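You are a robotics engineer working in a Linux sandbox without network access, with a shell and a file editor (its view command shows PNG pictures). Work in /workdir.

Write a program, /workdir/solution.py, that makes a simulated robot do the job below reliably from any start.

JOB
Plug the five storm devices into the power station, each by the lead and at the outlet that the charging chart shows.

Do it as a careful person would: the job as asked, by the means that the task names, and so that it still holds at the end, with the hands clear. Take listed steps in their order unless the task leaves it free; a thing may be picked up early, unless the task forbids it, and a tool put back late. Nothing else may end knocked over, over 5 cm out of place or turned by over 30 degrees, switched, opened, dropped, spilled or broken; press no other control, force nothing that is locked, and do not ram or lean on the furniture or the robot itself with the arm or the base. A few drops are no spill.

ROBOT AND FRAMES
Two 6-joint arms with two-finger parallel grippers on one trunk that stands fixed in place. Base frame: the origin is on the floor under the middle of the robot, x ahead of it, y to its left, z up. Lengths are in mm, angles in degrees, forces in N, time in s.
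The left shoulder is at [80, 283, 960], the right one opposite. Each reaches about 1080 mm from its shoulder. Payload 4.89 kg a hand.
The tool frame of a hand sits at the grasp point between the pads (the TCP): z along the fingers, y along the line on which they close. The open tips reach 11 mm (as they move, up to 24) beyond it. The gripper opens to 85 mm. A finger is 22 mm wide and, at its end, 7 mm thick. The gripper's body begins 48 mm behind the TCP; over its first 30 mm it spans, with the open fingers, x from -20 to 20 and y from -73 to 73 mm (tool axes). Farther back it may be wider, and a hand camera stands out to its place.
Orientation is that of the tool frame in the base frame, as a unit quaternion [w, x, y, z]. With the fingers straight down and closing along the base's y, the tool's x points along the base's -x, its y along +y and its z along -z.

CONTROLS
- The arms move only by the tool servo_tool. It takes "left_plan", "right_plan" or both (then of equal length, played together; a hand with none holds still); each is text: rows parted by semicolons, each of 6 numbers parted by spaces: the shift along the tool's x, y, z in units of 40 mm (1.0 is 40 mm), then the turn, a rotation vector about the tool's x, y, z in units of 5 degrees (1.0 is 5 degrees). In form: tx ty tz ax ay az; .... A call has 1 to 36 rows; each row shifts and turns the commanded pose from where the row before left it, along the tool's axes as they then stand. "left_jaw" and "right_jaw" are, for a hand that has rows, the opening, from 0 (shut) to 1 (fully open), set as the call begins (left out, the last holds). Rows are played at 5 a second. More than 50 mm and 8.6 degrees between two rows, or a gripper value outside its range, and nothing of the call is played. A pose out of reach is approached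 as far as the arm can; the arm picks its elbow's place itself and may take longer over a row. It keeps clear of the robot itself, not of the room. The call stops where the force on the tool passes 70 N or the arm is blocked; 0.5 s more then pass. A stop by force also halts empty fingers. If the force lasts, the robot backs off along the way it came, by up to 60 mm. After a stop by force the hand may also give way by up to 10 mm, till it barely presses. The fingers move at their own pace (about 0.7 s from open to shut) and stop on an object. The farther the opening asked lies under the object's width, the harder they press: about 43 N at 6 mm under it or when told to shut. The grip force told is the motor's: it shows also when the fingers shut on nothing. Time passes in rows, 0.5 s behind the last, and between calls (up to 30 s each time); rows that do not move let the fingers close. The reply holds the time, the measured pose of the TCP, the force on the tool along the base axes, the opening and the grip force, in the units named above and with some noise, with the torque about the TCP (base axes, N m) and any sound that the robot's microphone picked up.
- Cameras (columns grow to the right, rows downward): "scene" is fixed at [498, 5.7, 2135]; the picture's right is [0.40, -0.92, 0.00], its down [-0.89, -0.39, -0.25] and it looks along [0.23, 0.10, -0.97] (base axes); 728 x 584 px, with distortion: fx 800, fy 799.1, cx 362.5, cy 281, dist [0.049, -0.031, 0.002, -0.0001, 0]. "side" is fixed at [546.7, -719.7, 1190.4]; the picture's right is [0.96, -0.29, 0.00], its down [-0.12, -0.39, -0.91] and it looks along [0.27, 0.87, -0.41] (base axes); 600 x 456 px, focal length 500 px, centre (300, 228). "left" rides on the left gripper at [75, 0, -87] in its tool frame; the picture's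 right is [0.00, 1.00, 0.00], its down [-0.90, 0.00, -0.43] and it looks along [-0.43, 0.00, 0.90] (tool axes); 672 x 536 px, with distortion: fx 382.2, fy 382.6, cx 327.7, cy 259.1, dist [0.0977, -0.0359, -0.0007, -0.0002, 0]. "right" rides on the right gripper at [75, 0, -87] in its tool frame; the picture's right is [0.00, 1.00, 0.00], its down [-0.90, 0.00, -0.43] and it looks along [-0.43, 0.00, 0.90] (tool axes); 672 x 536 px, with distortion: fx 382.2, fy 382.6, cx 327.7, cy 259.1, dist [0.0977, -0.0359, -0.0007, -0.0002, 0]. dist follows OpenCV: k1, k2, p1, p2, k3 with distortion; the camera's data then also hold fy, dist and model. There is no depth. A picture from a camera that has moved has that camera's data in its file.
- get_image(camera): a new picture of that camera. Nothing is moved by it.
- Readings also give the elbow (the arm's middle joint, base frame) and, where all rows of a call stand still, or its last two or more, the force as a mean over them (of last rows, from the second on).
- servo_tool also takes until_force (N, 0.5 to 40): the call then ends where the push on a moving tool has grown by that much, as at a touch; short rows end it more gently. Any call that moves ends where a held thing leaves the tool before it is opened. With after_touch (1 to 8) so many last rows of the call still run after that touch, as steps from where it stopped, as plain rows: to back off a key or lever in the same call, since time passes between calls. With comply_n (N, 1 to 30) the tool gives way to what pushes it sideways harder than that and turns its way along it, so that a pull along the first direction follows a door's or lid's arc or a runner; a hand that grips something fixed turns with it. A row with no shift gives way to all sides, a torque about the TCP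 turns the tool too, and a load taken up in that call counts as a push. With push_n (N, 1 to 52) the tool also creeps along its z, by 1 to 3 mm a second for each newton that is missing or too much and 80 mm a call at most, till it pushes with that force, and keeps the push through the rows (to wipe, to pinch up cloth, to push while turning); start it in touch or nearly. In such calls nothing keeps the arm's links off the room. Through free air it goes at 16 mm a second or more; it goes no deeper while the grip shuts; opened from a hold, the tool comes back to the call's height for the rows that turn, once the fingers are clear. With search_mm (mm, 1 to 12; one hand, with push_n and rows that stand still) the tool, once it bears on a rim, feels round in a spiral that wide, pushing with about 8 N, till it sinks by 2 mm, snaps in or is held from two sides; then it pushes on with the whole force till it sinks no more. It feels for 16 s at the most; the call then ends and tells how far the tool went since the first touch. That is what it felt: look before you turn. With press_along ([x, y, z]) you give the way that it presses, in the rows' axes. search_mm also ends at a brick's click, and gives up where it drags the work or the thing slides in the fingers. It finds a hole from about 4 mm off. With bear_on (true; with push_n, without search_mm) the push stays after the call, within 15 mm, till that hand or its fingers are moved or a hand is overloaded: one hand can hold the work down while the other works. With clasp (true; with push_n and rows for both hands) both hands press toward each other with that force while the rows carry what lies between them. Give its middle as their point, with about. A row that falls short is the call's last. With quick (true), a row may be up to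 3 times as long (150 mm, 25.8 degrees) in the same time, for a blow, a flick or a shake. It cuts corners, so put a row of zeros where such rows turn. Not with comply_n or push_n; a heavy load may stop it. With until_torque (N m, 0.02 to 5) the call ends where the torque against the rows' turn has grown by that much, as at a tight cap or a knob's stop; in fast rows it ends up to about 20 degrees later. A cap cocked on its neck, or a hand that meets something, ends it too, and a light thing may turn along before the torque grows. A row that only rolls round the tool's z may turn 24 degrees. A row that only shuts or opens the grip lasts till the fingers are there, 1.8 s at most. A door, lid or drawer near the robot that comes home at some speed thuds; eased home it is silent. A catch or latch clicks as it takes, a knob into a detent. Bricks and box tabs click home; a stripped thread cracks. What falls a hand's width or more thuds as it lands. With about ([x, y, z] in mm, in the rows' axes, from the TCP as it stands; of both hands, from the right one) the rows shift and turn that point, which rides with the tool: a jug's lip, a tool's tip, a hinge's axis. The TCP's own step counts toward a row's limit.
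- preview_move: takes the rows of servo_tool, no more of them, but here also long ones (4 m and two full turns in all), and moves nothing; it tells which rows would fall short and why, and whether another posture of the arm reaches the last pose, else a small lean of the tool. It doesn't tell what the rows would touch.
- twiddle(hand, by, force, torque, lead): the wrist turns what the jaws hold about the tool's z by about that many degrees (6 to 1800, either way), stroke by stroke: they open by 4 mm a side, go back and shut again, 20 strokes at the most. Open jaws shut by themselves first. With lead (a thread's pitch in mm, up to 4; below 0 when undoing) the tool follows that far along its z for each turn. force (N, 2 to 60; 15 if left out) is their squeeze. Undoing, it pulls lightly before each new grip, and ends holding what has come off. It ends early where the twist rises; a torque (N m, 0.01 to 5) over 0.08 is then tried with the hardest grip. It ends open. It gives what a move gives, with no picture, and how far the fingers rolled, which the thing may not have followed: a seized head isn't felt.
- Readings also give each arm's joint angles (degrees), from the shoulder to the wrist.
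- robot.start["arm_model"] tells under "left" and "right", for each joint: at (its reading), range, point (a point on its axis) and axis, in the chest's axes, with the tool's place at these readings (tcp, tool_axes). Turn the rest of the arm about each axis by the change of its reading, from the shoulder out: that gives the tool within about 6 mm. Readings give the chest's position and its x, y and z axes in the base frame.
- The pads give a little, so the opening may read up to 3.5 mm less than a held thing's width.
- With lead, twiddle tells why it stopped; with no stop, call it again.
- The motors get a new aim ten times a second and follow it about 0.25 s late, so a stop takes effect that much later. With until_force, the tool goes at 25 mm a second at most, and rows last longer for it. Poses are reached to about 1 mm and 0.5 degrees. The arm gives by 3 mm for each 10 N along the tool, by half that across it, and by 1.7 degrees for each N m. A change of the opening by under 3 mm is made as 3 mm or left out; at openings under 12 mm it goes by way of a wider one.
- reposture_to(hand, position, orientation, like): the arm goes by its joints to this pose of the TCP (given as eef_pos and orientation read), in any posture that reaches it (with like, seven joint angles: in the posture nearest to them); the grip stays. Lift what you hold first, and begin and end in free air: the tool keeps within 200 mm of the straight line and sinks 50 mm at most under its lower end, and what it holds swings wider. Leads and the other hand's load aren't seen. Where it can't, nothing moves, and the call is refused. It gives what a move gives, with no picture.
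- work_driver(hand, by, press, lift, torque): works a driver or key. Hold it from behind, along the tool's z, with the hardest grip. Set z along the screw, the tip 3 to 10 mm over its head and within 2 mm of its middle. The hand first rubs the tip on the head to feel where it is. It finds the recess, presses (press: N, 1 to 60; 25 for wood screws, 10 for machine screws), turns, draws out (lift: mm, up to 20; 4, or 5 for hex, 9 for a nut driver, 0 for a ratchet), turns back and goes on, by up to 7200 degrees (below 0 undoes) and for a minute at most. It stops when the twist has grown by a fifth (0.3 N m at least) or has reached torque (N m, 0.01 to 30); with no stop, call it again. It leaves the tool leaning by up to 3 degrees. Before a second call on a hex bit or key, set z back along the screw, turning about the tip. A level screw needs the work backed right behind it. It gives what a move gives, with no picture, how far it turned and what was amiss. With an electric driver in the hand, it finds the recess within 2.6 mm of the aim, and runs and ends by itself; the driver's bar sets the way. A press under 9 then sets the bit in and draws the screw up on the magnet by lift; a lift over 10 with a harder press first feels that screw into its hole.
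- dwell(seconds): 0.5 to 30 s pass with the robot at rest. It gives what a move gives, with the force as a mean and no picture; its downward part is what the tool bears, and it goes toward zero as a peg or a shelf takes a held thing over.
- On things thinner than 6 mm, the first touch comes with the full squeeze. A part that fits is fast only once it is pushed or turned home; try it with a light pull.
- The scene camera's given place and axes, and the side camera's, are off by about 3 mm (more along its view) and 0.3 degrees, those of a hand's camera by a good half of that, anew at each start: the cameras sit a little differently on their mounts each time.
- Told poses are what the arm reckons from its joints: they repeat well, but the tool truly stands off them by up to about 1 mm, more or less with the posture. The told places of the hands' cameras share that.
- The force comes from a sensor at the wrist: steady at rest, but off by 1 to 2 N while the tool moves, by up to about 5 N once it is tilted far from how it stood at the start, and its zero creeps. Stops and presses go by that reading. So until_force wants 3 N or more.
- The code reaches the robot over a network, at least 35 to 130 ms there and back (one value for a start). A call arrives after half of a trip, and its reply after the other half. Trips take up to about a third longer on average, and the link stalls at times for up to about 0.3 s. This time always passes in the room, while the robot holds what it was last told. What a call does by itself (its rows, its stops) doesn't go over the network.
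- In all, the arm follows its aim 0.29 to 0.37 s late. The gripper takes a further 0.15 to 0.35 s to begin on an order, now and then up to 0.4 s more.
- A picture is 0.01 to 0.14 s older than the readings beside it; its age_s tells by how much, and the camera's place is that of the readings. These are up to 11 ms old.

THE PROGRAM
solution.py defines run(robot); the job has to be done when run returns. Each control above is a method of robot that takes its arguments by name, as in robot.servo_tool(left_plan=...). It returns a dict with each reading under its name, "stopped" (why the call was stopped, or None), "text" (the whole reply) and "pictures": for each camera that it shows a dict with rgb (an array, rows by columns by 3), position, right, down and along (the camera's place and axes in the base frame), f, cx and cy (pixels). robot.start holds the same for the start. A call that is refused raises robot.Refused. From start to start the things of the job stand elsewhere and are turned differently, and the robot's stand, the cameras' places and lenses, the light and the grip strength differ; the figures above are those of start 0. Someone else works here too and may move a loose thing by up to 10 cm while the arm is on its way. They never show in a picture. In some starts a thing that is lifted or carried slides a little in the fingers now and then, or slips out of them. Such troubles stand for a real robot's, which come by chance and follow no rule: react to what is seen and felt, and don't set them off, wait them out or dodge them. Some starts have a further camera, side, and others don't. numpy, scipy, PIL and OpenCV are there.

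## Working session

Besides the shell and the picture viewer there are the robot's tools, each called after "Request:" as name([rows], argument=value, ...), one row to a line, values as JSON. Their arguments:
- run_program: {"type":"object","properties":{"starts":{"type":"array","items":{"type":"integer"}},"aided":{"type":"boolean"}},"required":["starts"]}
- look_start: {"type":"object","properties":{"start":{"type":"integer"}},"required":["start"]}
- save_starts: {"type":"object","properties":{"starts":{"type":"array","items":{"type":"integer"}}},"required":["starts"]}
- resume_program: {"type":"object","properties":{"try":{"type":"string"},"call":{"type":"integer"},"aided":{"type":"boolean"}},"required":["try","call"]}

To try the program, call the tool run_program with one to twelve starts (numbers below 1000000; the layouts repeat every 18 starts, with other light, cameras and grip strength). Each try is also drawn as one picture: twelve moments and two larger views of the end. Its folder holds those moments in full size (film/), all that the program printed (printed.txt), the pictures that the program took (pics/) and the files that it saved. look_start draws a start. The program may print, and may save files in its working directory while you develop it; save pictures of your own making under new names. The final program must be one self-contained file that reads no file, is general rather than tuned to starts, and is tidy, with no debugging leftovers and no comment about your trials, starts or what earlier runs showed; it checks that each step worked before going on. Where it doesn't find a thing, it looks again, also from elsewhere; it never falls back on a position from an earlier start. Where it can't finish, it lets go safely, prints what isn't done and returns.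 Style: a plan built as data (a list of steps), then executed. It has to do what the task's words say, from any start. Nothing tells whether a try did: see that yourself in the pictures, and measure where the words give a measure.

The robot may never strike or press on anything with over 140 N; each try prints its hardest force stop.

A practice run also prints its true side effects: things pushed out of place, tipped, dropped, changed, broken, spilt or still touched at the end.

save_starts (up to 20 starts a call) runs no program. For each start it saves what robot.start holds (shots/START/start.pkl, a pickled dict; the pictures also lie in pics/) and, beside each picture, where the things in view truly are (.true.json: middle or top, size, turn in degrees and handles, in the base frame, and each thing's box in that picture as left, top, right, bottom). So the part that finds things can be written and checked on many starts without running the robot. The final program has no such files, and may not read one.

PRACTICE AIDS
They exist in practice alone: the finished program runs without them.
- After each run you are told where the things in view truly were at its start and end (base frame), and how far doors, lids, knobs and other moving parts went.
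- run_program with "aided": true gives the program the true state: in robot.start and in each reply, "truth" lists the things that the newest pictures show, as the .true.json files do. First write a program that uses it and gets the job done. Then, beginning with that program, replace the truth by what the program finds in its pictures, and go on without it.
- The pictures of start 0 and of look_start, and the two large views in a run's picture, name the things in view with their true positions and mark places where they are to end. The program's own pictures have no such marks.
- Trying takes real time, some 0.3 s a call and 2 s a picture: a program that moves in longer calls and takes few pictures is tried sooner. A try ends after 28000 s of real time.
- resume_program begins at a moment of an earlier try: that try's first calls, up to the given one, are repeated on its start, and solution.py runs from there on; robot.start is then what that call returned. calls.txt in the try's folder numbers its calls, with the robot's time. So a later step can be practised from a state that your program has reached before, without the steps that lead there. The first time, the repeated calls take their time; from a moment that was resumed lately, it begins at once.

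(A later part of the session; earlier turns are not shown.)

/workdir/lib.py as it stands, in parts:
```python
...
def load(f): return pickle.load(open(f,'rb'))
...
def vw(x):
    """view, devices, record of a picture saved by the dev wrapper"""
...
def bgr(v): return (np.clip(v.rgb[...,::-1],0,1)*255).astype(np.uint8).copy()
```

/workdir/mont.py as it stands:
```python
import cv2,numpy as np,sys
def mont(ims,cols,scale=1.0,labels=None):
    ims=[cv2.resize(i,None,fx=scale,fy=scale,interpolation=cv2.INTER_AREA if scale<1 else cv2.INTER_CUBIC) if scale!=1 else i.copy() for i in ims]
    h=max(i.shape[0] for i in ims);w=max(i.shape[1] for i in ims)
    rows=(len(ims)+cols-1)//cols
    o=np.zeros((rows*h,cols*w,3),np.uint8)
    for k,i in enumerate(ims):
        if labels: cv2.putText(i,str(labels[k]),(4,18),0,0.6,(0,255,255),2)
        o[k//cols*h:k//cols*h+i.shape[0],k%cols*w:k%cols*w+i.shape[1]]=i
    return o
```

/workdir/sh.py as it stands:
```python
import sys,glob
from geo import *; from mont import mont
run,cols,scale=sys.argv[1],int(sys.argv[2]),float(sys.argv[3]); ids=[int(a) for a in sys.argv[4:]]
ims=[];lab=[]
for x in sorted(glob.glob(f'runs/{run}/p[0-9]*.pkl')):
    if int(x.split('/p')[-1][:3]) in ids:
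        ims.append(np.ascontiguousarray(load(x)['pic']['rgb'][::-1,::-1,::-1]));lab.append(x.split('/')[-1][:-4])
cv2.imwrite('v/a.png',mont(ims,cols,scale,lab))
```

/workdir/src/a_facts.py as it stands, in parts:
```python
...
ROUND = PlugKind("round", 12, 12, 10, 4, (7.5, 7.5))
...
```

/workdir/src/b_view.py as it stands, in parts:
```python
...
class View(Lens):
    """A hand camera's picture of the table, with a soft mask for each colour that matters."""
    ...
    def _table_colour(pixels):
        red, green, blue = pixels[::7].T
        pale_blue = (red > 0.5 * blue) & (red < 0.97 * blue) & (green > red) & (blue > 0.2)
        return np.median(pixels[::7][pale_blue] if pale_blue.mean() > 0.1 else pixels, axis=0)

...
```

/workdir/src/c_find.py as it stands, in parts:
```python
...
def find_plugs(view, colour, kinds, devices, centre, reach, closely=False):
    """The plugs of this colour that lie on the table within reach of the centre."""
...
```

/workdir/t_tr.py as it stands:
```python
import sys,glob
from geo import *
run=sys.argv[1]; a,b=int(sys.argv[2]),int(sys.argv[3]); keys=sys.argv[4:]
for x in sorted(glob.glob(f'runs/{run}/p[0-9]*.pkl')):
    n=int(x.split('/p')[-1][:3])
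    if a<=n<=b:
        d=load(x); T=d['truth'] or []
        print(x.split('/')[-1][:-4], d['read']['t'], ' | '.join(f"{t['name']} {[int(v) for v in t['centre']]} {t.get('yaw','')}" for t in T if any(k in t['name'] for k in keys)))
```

Request:
run_program(starts=[44,46,48,49,50,52,53,41,42,45,47,51], aided=true)

```text
start 44: the program ran to its end; ended at 1404 s after 776 calls; force stops 0; side effects: none; picture: runs/028_start44/film.png
truly, at the start (base frame, mm): red lead middle [735.0, 118.0, 742.0]; red wide plug middle [775.0, -120.0, 745.0], turned -171.0 degrees; red narrow plug middle [695.0, 355.0, 745.0], turned 9.0 degrees; blue lead middle [804.0, -136.0, 742.0]; blue wide plug middle [817.0, 135.0, 745.0], turned -3.0 degrees; blue narrow plug middle [793.0, -406.0, 745.0], turned 177.0 degrees; green lead middle [722.0, -8.0, 742.0]; green wide plug middle [691.0, 292.0, 745.0], turned 6.0 degrees; green narrow plug middle [754.0, -307.0, 745.0], turned -174.0 degrees; white lead middle [677.0, 69.0, 742.0]; white round plug middle [730.0, -228.0, 746.0], turned -170.0 degrees; white round plug middle [626.0, 367.0, 746.0], turned 10.0 degrees; orange lead middle [686.0, -151.0, 742.0]; orange round plug middle [661.0, 70.0, 746.0], turned 7.0 degrees; orange round plug middle [713.0, -371.0, 746.0], turned -173.0 degrees; battery fan middle [865.0, 323.0, 821.0], turned -90.0 degrees
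truly, at the end (base frame, mm): red lead middle [736.0, 99.0, 755.0]; red wide plug middle [856.0, 64.0, 787.0], turned -90.0 degrees; red narrow plug middle [855.0, 169.0, 770.0], turned -89.0 degrees; blue lead middle [729.0, -73.0, 750.0]; blue wide plug middle [856.0, 23.0, 786.0], turned -91.0 degrees; blue narrow plug middle [855.0, -202.0, 762.0], turned -90.0 degrees; green lead middle [734.0, -182.0, 749.0]; green wide plug middle [856.0, -20.0, 786.0], turned -90.0 degrees; green narrow plug middle [855.0, -380.0, 763.0], turned -90.0 degrees; white lead middle [675.0, -54.0, 750.0]; white round plug middle [725.0, -231.0, 746.0], turned -131.0 degrees; white round plug middle [856.0, -61.0, 786.0], turned -91.0 degrees; orange lead middle [745.0, -199.0, 760.0]; orange round plug middle [857.0, -104.0, 786.0], turned -90.0 degrees; orange round plug middle [857.0, -289.0, 766.0], turned -91.0 degrees
Not done: plug the white lead into the battery fan.
connected 10111111011111111101 {'tow': '111', 'shift': '011110', 'grasp': '11111111111111', 'push': '10011111111', 'find_leads': '101000', 'press_again': '000'} t 1403.6 pics 154 wall 2271

start 46: the program ran to its end; ended at 953 s after 551 calls; force stops 0; side effects: none; picture: runs/028_start46/film.png
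truly, at the start (base frame, mm): red lead middle [788.0, 80.0, 742.0]; red wide plug middle [767.0, -160.0, 745.0], turned 171.0 degrees; red narrow plug middle [792.0, 320.0, 745.0], turned 0.0 degrees; blue lead middle [800.0, -104.0, 742.0]; blue wide plug middle [809.0, 168.0, 745.0], turned -2.0 degrees; blue narrow plug middle [781.0, -373.0, 746.0], turned 169.0 degrees; green lead middle [749.0, -72.0, 743.0]; green wide plug middle [745.0, 227.0, 745.0], turned -3.0 degrees; green narrow plug middle [735.0, -370.0, 745.0], turned -180.0 degrees; white lead middle [653.0, -19.0, 742.0]; white round plug middle [618.0, -319.0, 746.0], turned 173.0 degrees; white round plug middle [689.0, 281.0, 746.0], turned -7.0 degrees; orange lead middle [758.0, -237.0, 742.0]; orange round plug middle [692.0, -26.0, 746.0], turned 10.0 degrees; orange round plug middle [820.0, -449.0, 746.0], turned -167.0 degrees; searchlight middle [897.0, -286.0, 794.0], turned -83.0 degrees
truly, at the end (base frame, mm): red lead middle [734.0, 126.0, 754.0]; red wide plug middle [856.0, 68.0, 786.0], turned -89.0 degrees; red narrow plug middle [855.0, 168.0, 770.0], turned -90.0 degrees; blue lead middle [729.0, -106.0, 752.0]; blue wide plug middle [856.0, 26.0, 786.0], turned -90.0 degrees; blue narrow plug middle [855.0, -202.0, 762.0], turned -89.0 degrees; green lead middle [729.0, -175.0, 752.0]; green wide plug middle [856.0, -16.0, 786.0], turned -90.0 degrees; green narrow plug middle [855.0, -376.0, 763.0], turned -91.0 degrees; white lead middle [758.0, 96.0, 759.0]; white round plug middle [857.0, -58.0, 786.0], turned -90.0 degrees; white round plug middle [857.0, 330.0, 764.0], turned -90.0 degrees; orange lead middle [740.0, -193.0, 752.0]; orange round plug middle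 [856.0, -99.0, 786.0], turned -91.0 degrees; orange round plug middle [797.0, -370.0, 746.0], turned -136.0 degrees
Not done: plug the orange lead into the searchlight.
connected 11111111101111111110 {'shift': '111', 'grasp': '111111111111', 'push': '111111111', 'find_leads': '11111'} t 952.5 pics 102 wall 1581

start 48: the program ran to its end; ended at 1080 s after 605 calls; force stops 0; side effects: none; picture: runs/028_start48/film.png
truly, at the start (base frame, mm): red lead middle [773.0, 125.0, 742.0]; red wide plug middle [772.0, -117.0, 745.0], turned 180.0 degrees; red narrow plug middle [775.0, 365.0, 745.0], turned 0.0 degrees; blue lead middle [802.0, -64.0, 743.0]; blue wide plug middle [819.0, 205.0, 745.0], turned -4.0 degrees; blue narrow plug middle [781.0, -333.0, 745.0], turned 175.0 degrees; green lead middle [802.0, -110.0, 742.0]; green wide plug middle [764.0, 189.0, 748.0], turned 10.0 degrees; green narrow plug middle [834.0, -408.0, 745.0], turned -173.0 degrees; white lead middle [678.0, 56.0, 742.0]; white round plug middle [650.0, -245.0, 746.0], turned 176.0 degrees; white round plug middle [708.0, 356.0, 746.0], turned -6.0 degrees; orange lead middle [637.0, -174.0, 742.0]; orange round plug middle [626.0, 48.0, 746.0], turned 3.0 degrees; orange round plug middle [653.0, -395.0, 746.0], turned -175.0 degrees; battery fan middle [891.0, 335.0, 821.0], turned -84.0 degrees
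truly, at the end (base frame, mm): red lead middle [743.0, 86.0, 756.0]; red wide plug middle [856.0, 72.0, 786.0], turned -90.0 degrees; red narrow plug middle [855.0, 174.0, 770.0], turned -90.0 degrees; blue lead middle [723.0, -89.0, 752.0]; blue wide plug middle [856.0, 30.0, 786.0], turned -90.0 degrees; blue narrow plug middle [855.0, -193.0, 762.0], turned -90.0 degrees; green lead middle [753.0, -161.0, 752.0]; green wide plug middle [856.0, -11.0, 786.0], turned -92.0 degrees; green narrow plug middle [855.0, -388.0, 763.0], turned -89.0 degrees; white lead middle [731.0, 140.0, 753.0]; white round plug middle [857.0, -54.0, 786.0], turned -90.0 degrees; white round plug middle [857.0, 333.0, 764.0], turned -90.0 degrees; orange lead middle [747.0, -194.0, 757.0]; orange round plug middle [857.0, -96.0, 786.0], turned -90.0 degrees; orange round plug middle [857.0, -295.0, 766.0], turned -90.0 degrees
connected 11111111111111111111 {'tow': '1', 'shift': '0111111', 'grasp': '1111111111111111', 'push': '1111111111', 'find_leads': '11'} t 1079.8 pics 90 wall 1729

start 49: the program ran to its end; ended at 913 s after 506 calls; force stops 0; side effects: none; picture: runs/028_start49/film.png
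truly, at the start (base frame, mm): red lead middle [772.0, 187.0, 743.0]; red wide plug middle [785.0, -37.0, 745.0], turned 159.0 degrees; red narrow plug middle [766.0, 408.0, 745.0], turned -23.0 degrees; blue lead middle [824.0, -91.0, 742.0]; blue wide plug middle [815.0, 180.0, 745.0], turned 2.0 degrees; blue narrow plug middle [834.0, -361.0, 745.0], turned -178.0 degrees; green lead middle [683.0, 9.0, 742.0]; green wide plug middle [625.0, 305.0, 745.0], turned 11.0 degrees; green narrow plug middle [742.0, -285.0, 745.0], turned -169.0 degrees; white lead middle [779.0, 173.0, 742.0]; white round plug middle [726.0, -124.0, 746.0], turned 170.0 degrees; white round plug middle [830.0, 471.0, 746.0], turned -10.0 degrees; orange lead middle [654.0, -154.0, 742.0]; orange round plug middle [626.0, 66.0, 746.0], turned 8.0 degrees; orange round plug middle [684.0, -373.0, 746.0], turned -172.0 degrees; searchlight middle [920.0, -290.0, 794.0], turned -90.0 degrees
truly, at the end (base frame, mm): red lead middle [731.0, 128.0, 757.0]; red wide plug middle [856.0, 71.0, 786.0], turned -90.0 degrees; red narrow plug middle [855.0, 170.0, 770.0], turned -91.0 degrees; blue lead middle [726.0, -82.0, 751.0]; blue wide plug middle [856.0, 29.0, 786.0], turned -90.0 degrees; blue narrow plug middle [855.0, -181.0, 762.0], turned -89.0 degrees; green lead middle [731.0, -188.0, 752.0]; green wide plug middle [856.0, -13.0, 786.0], turned -90.0 degrees; green narrow plug middle [855.0, -386.0, 763.0], turned -91.0 degrees; white lead middle [735.0, 154.0, 753.0]; white round plug middle [857.0, -55.0, 786.0], turned -90.0 degrees; white round plug middle [857.0, 342.0, 764.0], turned -90.0 degrees; orange lead middle [747.0, -194.0, 757.0]; orange round plug middle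 [857.0, -96.0, 786.0], turned -90.0 degrees; orange round plug middle [857.0, -290.0, 766.0], turned -90.0 degrees
connected 11111111111111111111 {'shift': '1', 'grasp': '11111111111', 'push': '1111111111', 'find_leads': '1'} t 912.5 pics 81 wall 1420

start 50: the program ran to its end; ended at 916 s after 520 calls; force stops 0; side effects: none; picture: runs/028_start50/film.png
truly, at the start (base frame, mm): red lead middle [740.0, 91.0, 743.0]; red wide plug middle [801.0, -143.0, 746.0], turned -161.0 degrees; red narrow plug middle [692.0, 327.0, 745.0], turned 11.0 degrees; blue lead middle [823.0, -29.0, 742.0]; blue wide plug middle [819.0, 243.0, 745.0], turned 1.0 degrees; blue narrow plug middle [828.0, -299.0, 745.0], turned -179.0 degrees; green lead middle [771.0, -173.0, 742.0]; green wide plug middle [762.0, 122.0, 745.0], turned 12.0 degrees; green narrow plug middle [776.0, -470.0, 745.0], turned -178.0 degrees; white lead middle [692.0, 96.0, 742.0]; white round plug middle [724.0, -203.0, 746.0], turned -175.0 degrees; white round plug middle [672.0, 396.0, 746.0], turned 5.0 degrees; orange lead middle [739.0, -90.0, 743.0]; orange round plug middle [699.0, 127.0, 746.0], turned 13.0 degrees; orange round plug middle [790.0, -304.0, 746.0], turned -171.0 degrees; searchlight middle [918.0, -286.0, 794.0], turned -88.0 degrees
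truly, at the end (base frame, mm): red lead middle [746.0, 74.0, 756.0]; red wide plug middle [856.0, 63.0, 786.0], turned -88.0 degrees; red narrow plug middle [855.0, 164.0, 770.0], turned -89.0 degrees; blue lead middle [764.0, -73.0, 751.0]; blue wide plug middle [856.0, 23.0, 785.0], turned -93.0 degrees; blue narrow plug middle [854.0, -187.0, 762.0], turned -94.0 degrees; green lead middle [744.0, -176.0, 751.0]; green wide plug middle [856.0, -19.0, 786.0], turned -91.0 degrees; green narrow plug middle [855.0, -364.0, 763.0], turned -90.0 degrees; white lead middle [750.0, 125.0, 754.0]; white round plug middle [857.0, -62.0, 786.0], turned -90.0 degrees; white round plug middle [857.0, 355.0, 764.0], turned -91.0 degrees; orange lead middle [762.0, -158.0, 760.0]; orange round plug middle [857.0, -103.0, 786.0], turned -92.0 degrees; orange round plug middle [856.0, -286.0, 767.0], turned -90.0 degrees
connected 11111111111111111111 {'shift': '111', 'grasp': '1111111111111', 'push': '1111111111', 'find_leads': '1'} t 916.4 pics 80 wall 1505

start 52: the program ran to its end; ended at 1035 s after 588 calls; force stops 0; side effects: none; picture: runs/028_start52/film.png
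truly, at the start (base frame, mm): red lead middle [792.0, 87.0, 742.0]; red wide plug middle [792.0, -154.0, 745.0], turned 180.0 degrees; red narrow plug middle [793.0, 328.0, 745.0], turned 0.0 degrees; blue lead middle [815.0, -48.0, 742.0]; blue wide plug middle [820.0, 223.0, 745.0], turned -1.0 degrees; blue narrow plug middle [811.0, -318.0, 745.0], turned 179.0 degrees; green lead middle [694.0, -41.0, 743.0]; green wide plug middle [659.0, 257.0, 746.0], turned 9.0 degrees; green narrow plug middle [730.0, -339.0, 745.0], turned -173.0 degrees; white lead middle [670.0, 21.0, 742.0]; white round plug middle [671.0, -281.0, 746.0], turned 180.0 degrees; white round plug middle [672.0, 321.0, 746.0], turned 5.0 degrees; orange lead middle [697.0, -208.0, 742.0]; orange round plug middle [698.0, 13.0, 746.0], turned 4.0 degrees; orange round plug middle [707.0, -428.0, 746.0], turned -178.0 degrees; weather radio middle [895.0, 195.0, 810.0], turned -90.0 degrees
truly, at the end (base frame, mm): red lead middle [736.0, 114.0, 754.0]; red wide plug middle [856.0, 64.0, 786.0], turned -90.0 degrees; red narrow plug middle [855.0, 170.0, 770.0], turned -90.0 degrees; blue lead middle [729.0, -91.0, 751.0]; blue wide plug middle [856.0, 22.0, 786.0], turned -90.0 degrees; blue narrow plug middle [855.0, -190.0, 762.0], turned -88.0 degrees; green lead middle [735.0, -188.0, 753.0]; green wide plug middle [856.0, -20.0, 786.0], turned -89.0 degrees; green narrow plug middle [855.0, -385.0, 763.0], turned -90.0 degrees; white lead middle [766.0, 98.0, 761.0]; white round plug middle [857.0, -62.0, 786.0], turned -89.0 degrees; white round plug middle [857.0, 338.0, 764.0], turned -89.0 degrees; orange lead middle [747.0, -178.0, 758.0]; orange round plug middle [857.0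, -104.0, 786.0], turned -91.0 degrees; orange round plug middle [855.0, -288.0, 766.0], turned -95.0 degrees
connected 11111111111111111111 {'tow': '11', 'shift': '011111', 'grasp': '111111111111111', 'push': '1111111111', 'find_leads': '1'} t 1035.0 pics 88 wall 1758

start 53: the program ran to its end; ended at 990 s after 577 calls; force stops 0; side effects: none; picture: runs/028_start53/film.png
truly, at the start (base frame, mm): red lead middle [788.0, 144.0, 742.0]; red wide plug middle [785.0, -98.0, 745.0], turned 179.0 degrees; red narrow plug middle [792.0, 384.0, 745.0], turned -1.0 degrees; blue lead middle [813.0, -107.0, 742.0]; blue wide plug middle [815.0, 165.0, 745.0], turned 0.0 degrees; blue narrow plug middle [811.0, -377.0, 745.0], turned 180.0 degrees; green lead middle [721.0, -146.0, 742.0]; green wide plug middle [684.0, 153.0, 745.0], turned 7.0 degrees; green narrow plug middle [759.0, -444.0, 745.0], turned -173.0 degrees; white lead middle [739.0, 147.0, 742.0]; white round plug middle [729.0, -155.0, 746.0], turned -178.0 degrees; white round plug middle [756.0, 448.0, 746.0], turned -3.0 degrees; orange lead middle [665.0, -209.0, 742.0]; orange round plug middle [670.0, 13.0, 746.0], turned -1.0 degrees; orange round plug middle [661.0, -431.0, 746.0], turned 179.0 degrees; walkie-talkie middle [887.0, -368.0, 823.0], turned -101.0 degrees
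truly, at the end (base frame, mm): red lead middle [732.0, 117.0, 757.0]; red wide plug middle [856.0, 68.0, 786.0], turned -90.0 degrees; red narrow plug middle [855.0, 160.0, 770.0], turned -91.0 degrees; blue lead middle [731.0, -115.0, 753.0]; blue wide plug middle [856.0, 26.0, 786.0], turned -90.0 degrees; blue narrow plug middle [855.0, -197.0, 762.0], turned -90.0 degrees; green lead middle [731.0, -167.0, 752.0]; green wide plug middle [856.0, -15.0, 786.0], turned -91.0 degrees; green narrow plug middle [855.0, -370.0, 763.0], turned -91.0 degrees; white lead middle [734.0, 149.0, 753.0]; white round plug middle [857.0, -58.0, 786.0], turned -90.0 degrees; white round plug middle [857.0, 335.0, 764.0], turned -90.0 degrees; orange lead middle [745.0, -188.0, 759.0]; orange round plug middle [857.0, -100.0, 786.0], turned -90.0 degrees; orange round plug middle [857.0, -283.0, 766.0], turned -90.0 degrees
connected 11111111111111111111 {'shift': '11111', 'grasp': '111111111111111', 'push': '1111111111', 'find_leads': '11'} t 990.1 pics 88 wall 1565

start 41: the program ran to its end; ended at 973 s after 538 calls; force stops 0; side effects: none; picture: runs/028_start41/film.png
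truly, at the start (base frame, mm): red lead middle [789.0, 124.0, 742.0]; red wide plug middle [779.0, -117.0, 745.0], turned 178.0 degrees; red narrow plug middle [799.0, 364.0, 745.0], turned -2.0 degrees; blue lead middle [822.0, -136.0, 742.0]; blue wide plug middle [828.0, 136.0, 745.0], turned -1.0 degrees; blue narrow plug middle [816.0, -406.0, 745.0], turned 179.0 degrees; green lead middle [731.0, -126.0, 742.0]; green wide plug middle [706.0, 171.0, 745.0], turned 7.0 degrees; green narrow plug middle [770.0, -422.0, 745.0], turned -174.0 degrees; white lead middle [748.0, -48.0, 743.0]; white round plug middle [724.0, -348.0, 746.0], turned 175.0 degrees; white round plug middle [770.0, 253.0, 746.0], turned -4.0 degrees; orange lead middle [662.0, -227.0, 742.0]; orange round plug middle [638.0, -7.0, 746.0], turned 6.0 degrees; orange round plug middle [687.0, -448.0, 746.0], turned -174.0 degrees; battery fan middle [879.0, 344.0, 821.0], turned -75.0 degrees
truly, at the end (base frame, mm): red lead middle [736.0, 129.0, 755.0]; red wide plug middle [856.0, 55.0, 786.0], turned -90.0 degrees; red narrow plug middle [855.0, 170.0, 770.0], turned -93.0 degrees; blue lead middle [730.0, -121.0, 752.0]; blue wide plug middle [856.0, 13.0, 786.0], turned -90.0 degrees; blue narrow plug middle [855.0, -205.0, 762.0], turned -89.0 degrees; green lead middle [725.0, -204.0, 753.0]; green wide plug middle [856.0, -29.0, 786.0], turned -90.0 degrees; green narrow plug middle [855.0, -388.0, 763.0], turned -90.0 degrees; white lead middle [739.0, 136.0, 755.0]; white round plug middle [857.0, -71.0, 786.0], turned -90.0 degrees; white round plug middle [857.0, 345.0, 764.0], turned -91.0 degrees; orange lead middle [745.0, -202.0, 758.0]; orange round plug middle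 [857.0, -113.0, 786.0], turned -90.0 degrees; orange round plug middle [857.0, -291.0, 766.0], turned -90.0 degrees
connected 11111111111111111111 {'tow': '1', 'shift': '0111', 'grasp': '1111111111111', 'push': '1111111111', 'find_leads': '1'} t 973.2 pics 83 wall 1581

start 42: the program ran to its end; ended at 1021 s after 570 calls; force stops 0; side effects: none; picture: runs/028_start42/film.png
truly, at the start (base frame, mm): red lead middle [783.0, 202.0, 743.0]; red wide plug middle [809.0, -36.0, 748.0], turned -169.0 degrees; red narrow plug middle [792.0, 440.0, 745.0], turned -1.0 degrees; blue lead middle [816.0, -56.0, 742.0]; blue wide plug middle [823.0, 215.0, 745.0], turned -1.0 degrees; blue narrow plug middle [810.0, -326.0, 745.0], turned 179.0 degrees; green lead middle [780.0, 45.0, 742.0]; green wide plug middle [807.0, 344.0, 745.0], turned -2.0 degrees; green narrow plug middle [763.0, -253.0, 745.0], turned 175.0 degrees; white lead middle [701.0, 126.0, 742.0]; white round plug middle [734.0, -174.0, 746.0], turned -174.0 degrees; white round plug middle [670.0, 426.0, 746.0], turned 6.0 degrees; orange lead middle [621.0, -61.0, 742.0]; orange round plug middle [637.0, 161.0, 746.0], turned -4.0 degrees; orange round plug middle [607.0, -282.0, 746.0], turned 176.0 degrees; battery fan middle [910.0, 445.0, 821.0], turned -81.0 degrees
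truly, at the end (base frame, mm): red lead middle [743.0, 198.0, 756.0]; red wide plug middle [856.0, 169.0, 786.0], turned -89.0 degrees; red narrow plug middle [855.0, 270.0, 770.0], turned -90.0 degrees; blue lead middle [727.0, -5.0, 752.0]; blue wide plug middle [856.0, 128.0, 786.0], turned -90.0 degrees; blue narrow plug middle [855.0, -106.0, 762.0], turned -89.0 degrees; green lead middle [749.0, -49.0, 752.0]; green wide plug middle [856.0, 86.0, 786.0], turned -91.0 degrees; green narrow plug middle [855.0, -271.0, 763.0], turned -90.0 degrees; white lead middle [737.0, 237.0, 753.0]; white round plug middle [857.0, 44.0, 786.0], turned -90.0 degrees; white round plug middle [857.0, 450.0, 764.0], turned -91.0 degrees; orange lead middle [746.0, -92.0, 757.0]; orange round plug middle [857.0, 2.0, 786.0], turned -90.0 degrees; orange round plug middle [857.0, -191.0, 766.0], turned -90.0 degrees
connected 11111111111111111111 {'tow': '1', 'shift': '011111', 'grasp': '111111111111111', 'push': '1111111111', 'find_leads': '11'} t 1020.6 pics 89 wall 1599

start 45: the program ran to its end; ended at 965 s after 575 calls; force stops 0; side effects: none; picture: runs/028_start45/film.png
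truly, at the start (base frame, mm): red lead middle [815.0, 150.0, 742.0]; red wide plug middle [769.0, -80.0, 746.0], turned 151.0 degrees; red narrow plug middle [834.0, 388.0, 745.0], turned -7.0 degrees; blue lead middle [770.0, -54.0, 743.0]; blue wide plug middle [834.0, 209.0, 746.0], turned -12.0 degrees; blue narrow plug middle [723.0, -318.0, 745.0], turned 168.0 degrees; green lead middle [802.0, -194.0, 742.0]; green wide plug middle [771.0, 105.0, 745.0], turned 0.0 degrees; green narrow plug middle [836.0, -493.0, 745.0], turned -174.0 degrees; white lead middle [706.0, 126.0, 742.0]; white round plug middle [718.0, -176.0, 746.0], turned -178.0 degrees; white round plug middle [695.0, 428.0, 746.0], turned 2.0 degrees; orange lead middle [646.0, -134.0, 742.0]; orange round plug middle [613.0, 85.0, 746.0], turned 9.0 degrees; orange round plug middle [680.0, -353.0, 746.0], turned -171.0 degrees; weather radio middle [878.0, 182.0, 810.0], turned -90.0 degrees
truly, at the end (base frame, mm): red lead middle [742.0, 102.0, 757.0]; red wide plug middle [856.0, 51.0, 786.0], turned -88.0 degrees; red narrow plug middle [855.0, 156.0, 770.0], turned -90.0 degrees; blue lead middle [731.0, -93.0, 754.0]; blue wide plug middle [856.0, 9.0, 786.0], turned -90.0 degrees; blue narrow plug middle [855.0, -202.0, 762.0], turned -90.0 degrees; green lead middle [731.0, -192.0, 751.0]; green wide plug middle [856.0, -32.0, 786.0], turned -90.0 degrees; green narrow plug middle [855.0, -393.0, 763.0], turned -90.0 degrees; white lead middle [736.0, 124.0, 754.0]; white round plug middle [856.0, -75.0, 786.0], turned -90.0 degrees; white round plug middle [857.0, 334.0, 764.0], turned -89.0 degrees; orange lead middle [744.0, -200.0, 759.0]; orange round plug middle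 [857.0, -116.0, 786.0], turned -90.0 degrees; orange round plug middle [856.0, -284.0, 766.0], turned -90.0 degrees
connected 11111111111111111111 {'tow': '1', 'shift': '011111', 'grasp': '111111111111111', 'push': '1111111111', 'find_leads': '11'} t 964.7 pics 90 wall 1637

start 47: the program ran to its end; ended at 1015 s after 551 calls; force stops 0; side effects: none; picture: runs/028_start47/film.png
truly, at the start (base frame, mm): red lead middle [781.0, 174.0, 743.0]; red wide plug middle [774.0, -67.0, 747.0], turned 177.0 degrees; red narrow plug middle [783.0, 415.0, 745.0], turned 0.0 degrees; blue lead middle [748.0, -26.0, 742.0]; blue wide plug middle [696.0, 240.0, 746.0], turned 14.0 degrees; blue narrow plug middle [798.0, -292.0, 745.0], turned -169.0 degrees; green lead middle [809.0, -235.0, 742.0]; green wide plug middle [764.0, 63.0, 745.0], turned 9.0 degrees; green narrow plug middle [856.0, -531.0, 745.0], turned -171.0 degrees; white lead middle [693.0, 62.0, 743.0]; white round plug middle [665.0, -238.0, 746.0], turned 176.0 degrees; white round plug middle [720.0, 363.0, 746.0], turned -5.0 degrees; orange lead middle [681.0, -189.0, 742.0]; orange round plug middle [647.0, 30.0, 746.0], turned 9.0 degrees; orange round plug middle [717.0, -408.0, 746.0], turned -171.0 degrees
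truly, at the end (base frame, mm): red lead middle [737.0, 132.0, 755.0]; red wide plug middle [856.0, 74.0, 786.0], turned -88.0 degrees; red narrow plug middle [855.0, 176.0, 770.0], turned -91.0 degrees; blue lead middle [733.0, -53.0, 752.0]; blue wide plug middle [856.0, 33.0, 786.0], turned -91.0 degrees; blue narrow plug middle [855.0, -200.0, 762.0], turned -90.0 degrees; green lead middle [743.0, -221.0, 750.0]; green wide plug middle [856.0, -9.0, 786.0], turned -90.0 degrees; green narrow plug middle [855.0, -368.0, 762.0], turned -89.0 degrees; white lead middle [729.0, 138.0, 754.0]; white round plug middle [857.0, -51.0, 786.0], turned -90.0 degrees; white round plug middle [857.0, 332.0, 764.0], turned -90.0 degrees; orange lead middle [747.0, -194.0, 757.0]; orange round plug middle [857.0, -93.0, 786.0], turned -90.0 degrees; orange round plug middle [857.0, -290.0, 766.0], turned -90.0 degrees
connected 11111111111111111111 {'tow': '1', 'shift': '11111', 'grasp': '111111111111111', 'push': '1111111111', 'find_leads': '1'} t 1015.1 pics 83 wall 1559

start 51: the program ran to its end; ended at 959 s after 542 calls; force stops 0; side effects: none; picture: runs/028_start51/film.png
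truly, at the start (base frame, mm): red lead middle [843.0, 299.0, 742.0]; red wide plug middle [832.0, 58.0, 745.0], turned 178.0 degrees; red narrow plug middle [853.0, 539.0, 745.0], turned -2.0 degrees; blue lead middle [870.0, 59.0, 742.0]; blue wide plug middle [872.0, 330.0, 745.0], turned 0.0 degrees; blue narrow plug middle [870.0, -211.0, 745.0], turned 180.0 degrees; green lead middle [803.0, 88.0, 742.0]; green wide plug middle [797.0, 389.0, 745.0], turned 1.0 degrees; green narrow plug middle [812.0, -212.0, 745.0], turned -179.0 degrees; white lead middle [705.0, 146.0, 743.0]; white round plug middle [678.0, -153.0, 746.0], turned 173.0 degrees; white round plug middle [749.0, 442.0, 746.0], turned -7.0 degrees; orange lead middle [741.0, 90.0, 742.0]; orange round plug middle [705.0, 308.0, 746.0], turned 4.0 degrees; orange round plug middle [774.0, -129.0, 746.0], turned -171.0 degrees
truly, at the end (base frame, mm): red lead middle [789.0, 272.0, 756.0]; red wide plug middle [906.0, 206.0, 786.0], turned -90.0 degrees; red narrow plug middle [906.0, 298.0, 770.0], turned -90.0 degrees; blue lead middle [779.0, 44.0, 752.0]; blue wide plug middle [906.0, 164.0, 786.0], turned -90.0 degrees; blue narrow plug middle [905.0, -50.0, 762.0], turned -89.0 degrees; green lead middle [777.0, -28.0, 752.0]; green wide plug middle [906.0, 122.0, 786.0], turned -91.0 degrees; green narrow plug middle [905.0, -226.0, 763.0], turned -90.0 degrees; white lead middle [782.0, 278.0, 754.0]; white round plug middle [907.0, 80.0, 786.0], turned -90.0 degrees; white round plug middle [907.0, 476.0, 764.0], turned -90.0 degrees; orange lead middle [795.0, -54.0, 758.0]; orange round plug middle [907.0, 38.0, 786.0], turned -90.0 degrees; orange round plug middle [906.0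, -139.0, 766.0], turned -89.0 degrees
connected 11111111111111111111 {'tow': '1', 'shift': '01111', 'grasp': '11111111111111', 'push': '1111111111', 'find_leads': '1'} t 958.6 pics 84 wall 1626
```

```bash
cd /workdir && python lg.py 028_start44 | cut -c1-230 | head -120
```

```text
 table 740.8 [0.1 0.4 0.4] [array([-2. , -1.4, 1.4]), array([0.3, 0.9, -2.6])]
== blue power station 1 #102 t 186.3
 watch -> <blue wide [817.5 134. ] 87 f0.83> c0/0/0/0 [#107 p27]
 shift -> False [#107 p27]
 tow -> True [#113 p27]
 watch -> <blue wide [772.8 102.3] 93 f0.83> c0/0/0/0 [#116 p28]
 grasp left grip(-4,15,1.0,0.0) -> 18.0 [#125 p28]
 bring -> [#128 p29]
 843.8(-4,-0,-0) 844.8(-6,0,0) 845.2(-10,0,1) 846.6(-12,0,1) 849.1(-11,0,-0) 851.3(-10,-1,-0)* 851.4(-16,1,1)
 press_home -> clicked [#138 p29]
== red power station 0 #144 t 265.1
 watch -> <red wide [775.3 -121.4] -80 f0.84> c0/36/111/86 [#148 p32]
 grasp right grip(14,4,4.3,0) -> 18.0 [#157 p32]
 ! #158 right ['stopped in row 3 (right hand): the held thing left the tool; the commanded pose is now the measured one'] F [0.0, 0.5, -0.2] at [772.4, -183.2, 783.6]
 shift -> True [#161 p32]
 watch -> <red wide [775. -168.3] -75 f0.85> c0/27/105/75 [#165 p33]
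 grasp right grip(14,4,4.3,0) -> 18.0 [#173 p33]
 shift -> True [#177 p33]
 watch -> <red wide [779.8 -212.7] -75 f0.88> c0/14/121/50 [#180 p34]
 grasp right grip(8,4,4.3,0) -> 18.0 [#187 p34]
 shift -> True [#191 p34]
 watch -> <red wide [832.3 -207.9] -60 f0.87> c0/0/3/0 [#194 p35]
 grasp right grip(-4,15,1.0,0.0) -> 18.5 [#201 p35]
 bring -> [#204 p36]
 843.5(-5,-1,1) 843.4(-10,-1,2) 843.5(-18,-2,3)
 843.4(-5,-0,1) 843.4(-10,-1,2) 843.4(-19,-2,3) 843.4(-23,-3,4) 843.4(-29,-3,3) 843.4(-34,-4,4) 843.9(-37,-2,3) 844.8(-39,-2,3) 850.9(-28,0,-0) 850.8(-34,-1,0) 851.8(-38,-2,-0) 853.4(-39,-2,-1) 855.4(-38,0,-1) 858.1(-35,1,-4) 860.
 press_home -> stuck [#235 p37]
 press_again power station 0 -> None [#251 p38]
 press_again power station 0 -> None [#263 p39]
 press_again power station 0 -> None [#275 p40]
 connect -> False [#278 p41]
== green power station 2 #278 t 492.8
 watch -> <green wide [690.9 285.8] 87 f0.87> c0/0/58/0 [#284 p43]
 grasp left grip(-4,8,4.3,0.0) -> 18.0 [#294 p43]
 bring -> [#297 p44]
 843.3(-2,-1,-1) 844.9(-4,-0,-1) 845.2(-9,0,1) 846.6(-11,1,1) 847.3(-15,0,2) 851.3(-9,-0,-0)* 851.8(-14,0,-0)
 press_home -> clicked [#306 p44]
== white power station 3 #313 t 562.0
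 watch -> <white round [626.7 365.6] 100 f0.84> c0/0/0/0 [#320 p48]
 grasp left grip(-4,15,1.0,0.0) -> 12.1 [#328 p48]
 bring -> [#334 p49]
 842.7(-2,-0,-0) 843.7(-4,0,0) 844.5(-6,1,0) 845.4(-11,2,0) 846.3(-14,1,1) 847.1(-18,2,1) 849.2(-16,0,0) 851.2(-16,1,1)* 851.2(-20,3,0)
 press_home -> clicked [#345 p49]
== orange power station 4 #352 t 635.7
 watch -> <orange round [660.9 70.3] 97 f0.74> c0/15/70/39 [#356 p52]
 grasp left grip(8,4,4.3,0) -> 12.1 [#366 p52]
 shift -> True [#370 p52]
 watch -> <orange round [627.1 70.5] 97 f0.70> c1/2/2/2 [#374 p53]
 grasp right grip(-4,15,1.0,0.0) -> 12.1 [#382 p53]
 bring -> [#385 p54]
 844.5(-2,-2,1) 845.9(-3,-2,1) 847.0(-5,-2,2) 848.4(-9,-2,2) 849.6(-10,-1,1) 851.1(-10,-1,2) 853.3(-12,-1,3)* 853.3(-19,-2,4)
 press_home -> clicked [#396 p54]
== blue power bank 0 #402 t 730.8
 watch -> <blue narrow [793.4 -417.7] -115 f0.83> c0/0/0/0 [#407 p57]
 grasp right grip(-4,15,1.0,0.0) -> 14.1 [#415 p57]
 bring -> [#417 p58]
 845.0(-6,1,2) 845.4(-9,1,2) 846.5(-12,1,2) 846.7(-17,0,3) 850.7(-11,0,2)* 850.8(-19,-0,3)
 press_home -> clicked [#425 p58]
== red weather radio 0 #431 t 779.5
 watch -> <red narrow [716.2 267.3] 75 f0.83> c0/0/0/0 [#438 p62]
 grasp left grip(-4,15,1.0,0.0) -> 14.1 [#445 p62]
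 bring -> [#450 p63]
 845.2(-2,-0,-0) 846.4(-5,-1,-0) 847.0(-9,0,0) 847.8(-11,1,1) 851.0(-10,1,1)* 852.2(-14,2,2)
 press_home -> clicked [#458 p63]
== green walkie-talkie 0 #464 t 835.5
 watch -> <green narrow [748.8 -302.3] -79 f0.87> c0/0/0/0 [#470 p66]
 grasp right grip(-4,15,1.0,0.0) -> 14.1 [#479 p66]
 bring -> [#481 p67]
 845.7(-3,-1,1) 846.7(-8,1,1) 847.1(-11,0,1) 847.9(-15,0,2) 851.1(-10,1,1)* 852.1(-18,0,3)
 press_home -> clicked [#492 p67]
== white battery fan 0 #498 t 892.3
 find_leads -> False [#529 p81]
 watch -> None [#560 p94]
 connect -> False [#560 p94]
== orange searchlight 0 #560 t 1008.1
 watch -> <orange round [699.9 -329.9] -49 f0.57> c0/8/8/8 [#566 p96]
 grasp right grip(-4,15,1.0,0.0) -> 12.1 [#574 p96]
 bring -> [#579 p97]
 843.9(-2,1,-0) 844.5(-6,0,1) 845.5(-9,-1,2) 846.4(-12,0,3) 848.3(-13,-1,3) 850.5(-13,-1,1)* 851.4(-16,-2,2)
 press_home -> clicked [#591 p97]
== red power station 0 #600 t 1077.6
 is_plugged red power station 0 -> False [#602 p100]
 is_plugged red power station 0 -> False [#608 p102]
 find_leads -> False [#639 p116]
 watch -> <red wide [851. 51.9] 45 f0.89> c0/0/0/0 [#642 p117]
 shift -> False [#642 p117]
 tow -> True [#650 p117]
 watch -> <red wide [807. 16.8] 25 f0.63> c46/98/99/99 [#653 p118]
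 tow -> True [#660 p118]
 watch -> <red wide [798. 2.1] 22 f0.88> c0/0/101/2 [#666 p120]
 grasp left grip(-4,8,4.3,0.0) -> 18.0 [#676 p120]
 bring -> [#679 p121]
 845.7(-2,-1,-0) 846.9(-7,-0,0) 847.5(-11,-0,1) 848.7(-13,0,1) 849.4(-17,1,1) 852.8(-10,-2,-1)* 854.0(-16,0,2)
 press_home -> clicked [#693 p121]
== white battery fan 0 #714 t 1290.2
 find_leads -> False [#745 p141]
 
 find_leads -> False [#773 p153]
 
 watch -> None [#773 p153]
 connect -> False [#773 p153]
== orange searchlight 0 #773 t 1395.3
```

```bash
cd /workdir && python lg.py 028_start46 "orange searchlight" | cut -c1-200 | head -40
```

```text
== orange searchlight 0 #459 t 779.8
 watch -> None [#495 p80]
 connect -> False [#495 p80]
== orange searchlight 0 #518 t 890.5
 watch -> None [#550 p102]
 connect -> False [#550 p102]
```

```bash
cd /workdir && python t_tr.py 028_start44 35 42 "red wide"; python - <<'E'
from lib import *
for n in (35,36,37,38,41):
    d=load(glob.glob(f'runs/028_start44/p{n:03d}*')[0]); print(n,[t for t in d['truth'] if t['name']=='red wide plug'],d['read']['right_eef_pos'],d['read']['right_opening'])
E
python lg.py 028_start46 "orange searchlight" -f | cut -c1-200 | head -12; python sh.py 028_start44 3 0.62 35 36 37 38 39 41
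```

```text
p035_watch 361.7 red wide plug [831, -208, 748] -150.0
p036_bring 382.7 red wide plug [837, 63, 790] -89.0
p037_press_home 393.0 red wide plug [837, 63, 790] -90.0
p038_is_plugged 438.3 red wide plug [852, 53, 745] -41.0
p039_is_plugged 456.4 red wide plug [852, 53, 745] -41.0
p040_is_plugged 474.5 red wide plug [852, 53, 745] -41.0
p041_is_plugged 492.8 red wide plug [852, 53, 745] -41.0
p042_sight 501.1 red wide plug [852, 53, 745] -41.0
35 [{'name': 'red wide plug', 'centre': [831.0, -208.0, 748.0], 'size': [18.0, 11.0, 47.0], 'yaw': -150.0, 'tilt': 89, 'foot_top_z': [740.0, 756.0]}] [798.3, -246.2, 876.4] 85.1
36 [{'name': 'red wide plug', 'centre': [837.0, 63.0, 790.0], 'size': [18.0, 11.0, 47.0], 'yaw': -89.0, 'tilt': 91, 'foot_top_z': [784.0, 796.0]}] [826.9, 63.1, 807.0] 18.5
37 [{'name': 'red wide plug', 'centre': [837.0, 63.0, 790.0], 'size': [18.0, 11.0, 47.0], 'yaw': -90.0, 'tilt': 91, 'foot_top_z': [784.0, 797.0]}] [826.3, 63.1, 807.4] 18.5
38 [{'name': 'red wide plug', 'centre': [852.0, 53.0, 745.0], 'size': [18.0, 11.0, 47.0], 'yaw': -41.0, 'tilt': 90, 'foot_top_z': [740.0, 751.0]}] [514.9, -430.5, 1004.1] 85.1
41 [{'name': 'red wide plug', 'centre': [852.0, 53.0, 745.0], 'size': [18.0, 11.0, 47.0], 'yaw': -41.0, 'tilt': 90, 'foot_top_z': [740.0, 751.0]}] [515.0, -430.6, 1004.1] 85.1
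== orange searchlight 0 #459 t 779.8
 sight -> <searchlight [869.1 -287. ] -0.2> [#462 p66]
 find_leads -> True [#479 p73]
 <orange round [796.2 -367.7] -44 f0.64>
 find_leads -> True [#493 p79]
 <orange round [796.5 -367.7] -44 f0.68>
 watch -> None [#495 p80]
 connect -> False [#495 p80]
== blue power station 1 #495 t 845.2
 is_plugged blue power station 1 -> True [#498 p81]
 connect -> True [#498 p81]
== red power station 0 #498 t 853.7
```

View /workdir/v/a.png

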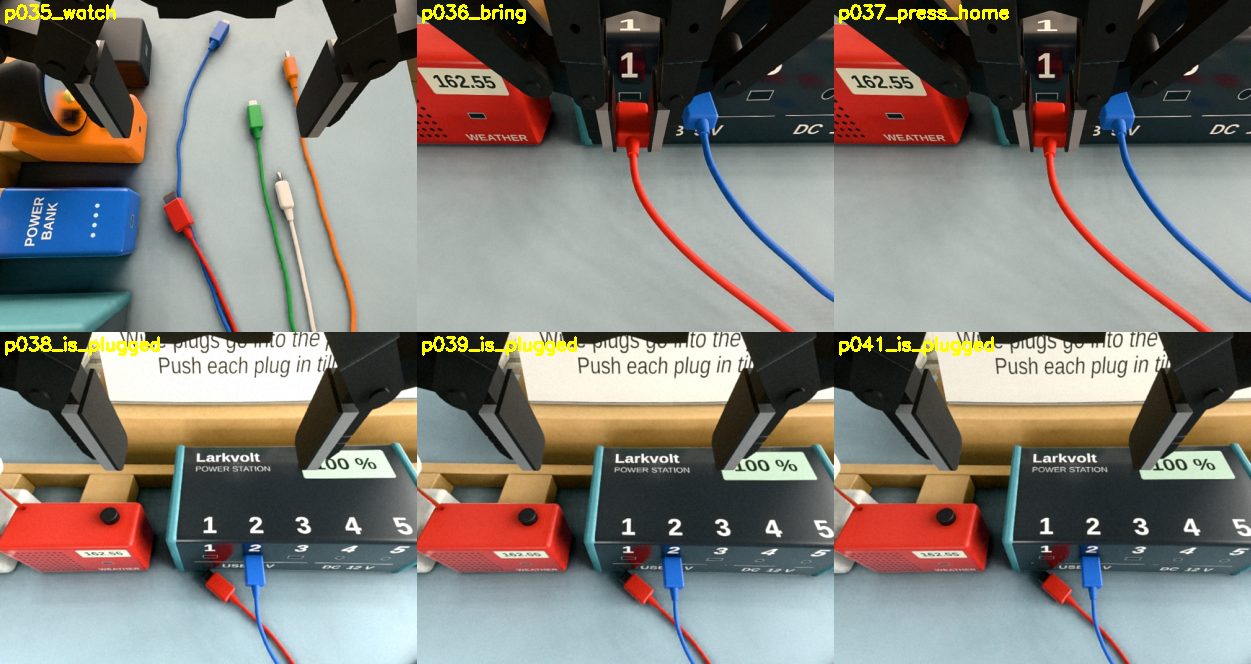

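```bash
cd /workdir && ls runs/028_start44 | sed -n '/p06[89]/p;/p07/p;/p08[0-2]/p' | tr '\n' ' '; python sh.py 028_start44 3 0.62 70 74 79; cp v/a.png v/b.png; python sh.py 028_start46 3 0.62 67 73 74; python -c "
import cv2,numpy as np
cv2.imwrite('/workdir/v/a.png',np.vstack([cv2.imread('/workdir/v/b.png'),cv2.imread('/workdir/v/a.png')]))"
```

```text
p068_is_plugged.pkl p069_sight.pkl p070_find_leads.pkl p071_find_leads.pkl p072_find_leads.pkl p073_find_leads.pkl p074_find_leads.pkl p075_find_leads.pkl p076_find_leads.pkl p077_find_leads.pkl p078_find_leads.pkl p079_find_leads.pkl p080_find_leads.pkl p081_find_leads.pkl p082_find_leads.pkl 
```

View /workdir/v/a.png

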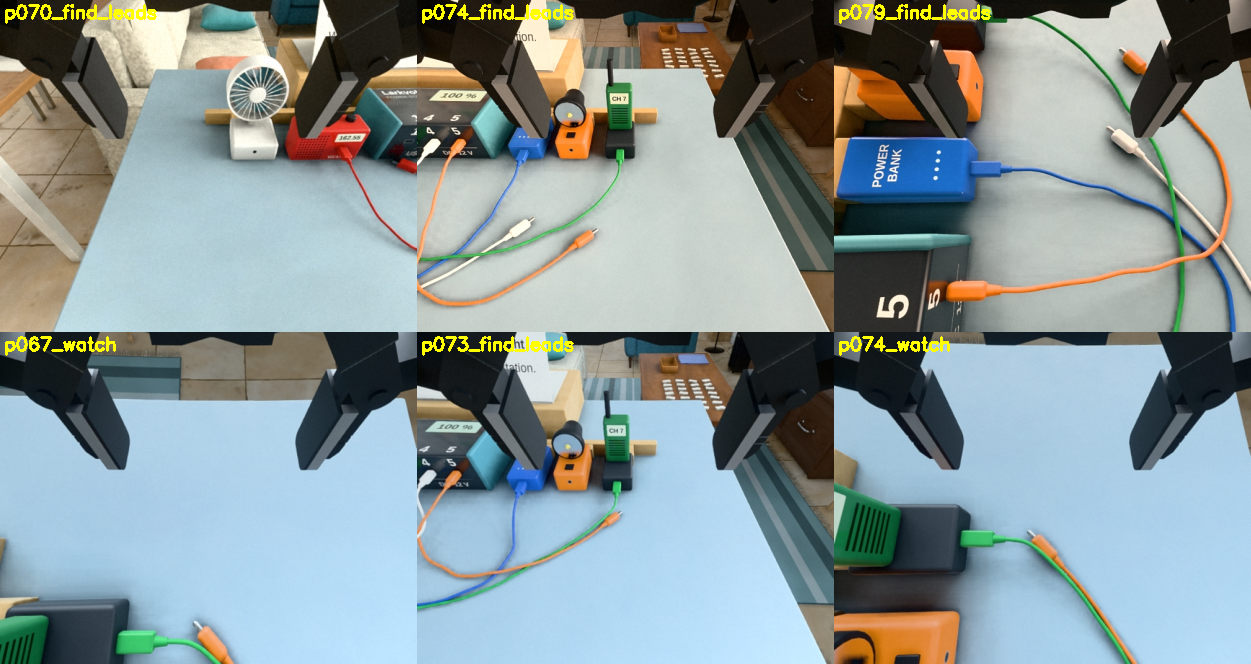

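```bash
cd /workdir && cat > t1.py <<'E'
from lib import *
import lib
ims=[]
_fp=fit_plug
def fp(*a):
    p=_fp(*a); print('   fit',p.foot[:2],round(p.yaw),round(p.fit,2)); return p
lib.fit_plug=fp
for x,col,c in (('028_start44/p073','white',(725,-231)),('028_start44/p074','white',(725,-231)),('028_start44/p079','white',(725,-231)),('028_start46/p074','orange',(797,-370))):
    v,D,d=vw('runs/'+x); raw=d['pic']['rgb'][:300].reshape(-1,3); print(x,np.median(raw,0),View._table_colour(raw/255.)*255)
    find_plugs(v,col,[ROUND],D.values(),c,120,True)
    ims+=[bgr(v)[::-1,::-1].copy(),(np.dstack([v.masks['table'],v.masks[col],v.masks['neutral']])*255).astype(np.uint8)[::-1,::-1].copy()]
cv2.imwrite('v/a.png',mont(ims[0::2]+ims[1::2],4,0.55,['']*8))
E
python t1.py
```

```text
028_start44/p073 [200. 209. 203.] [152. 176. 166.]
028_start44/p074 [200. 209. 202.] [ 96. 138. 110.]
028_start44/p079 [163. 165. 170.] [108. 136. 129.]
   fit [ 716.6 -236.5] -52 0.0
   fit [ 716.7 -236.7] -53 0.0
028_start46/p074 [168. 201. 224.] [169. 206. 231.]
   fit [ 798.8 -367.8] -44 0.45
```

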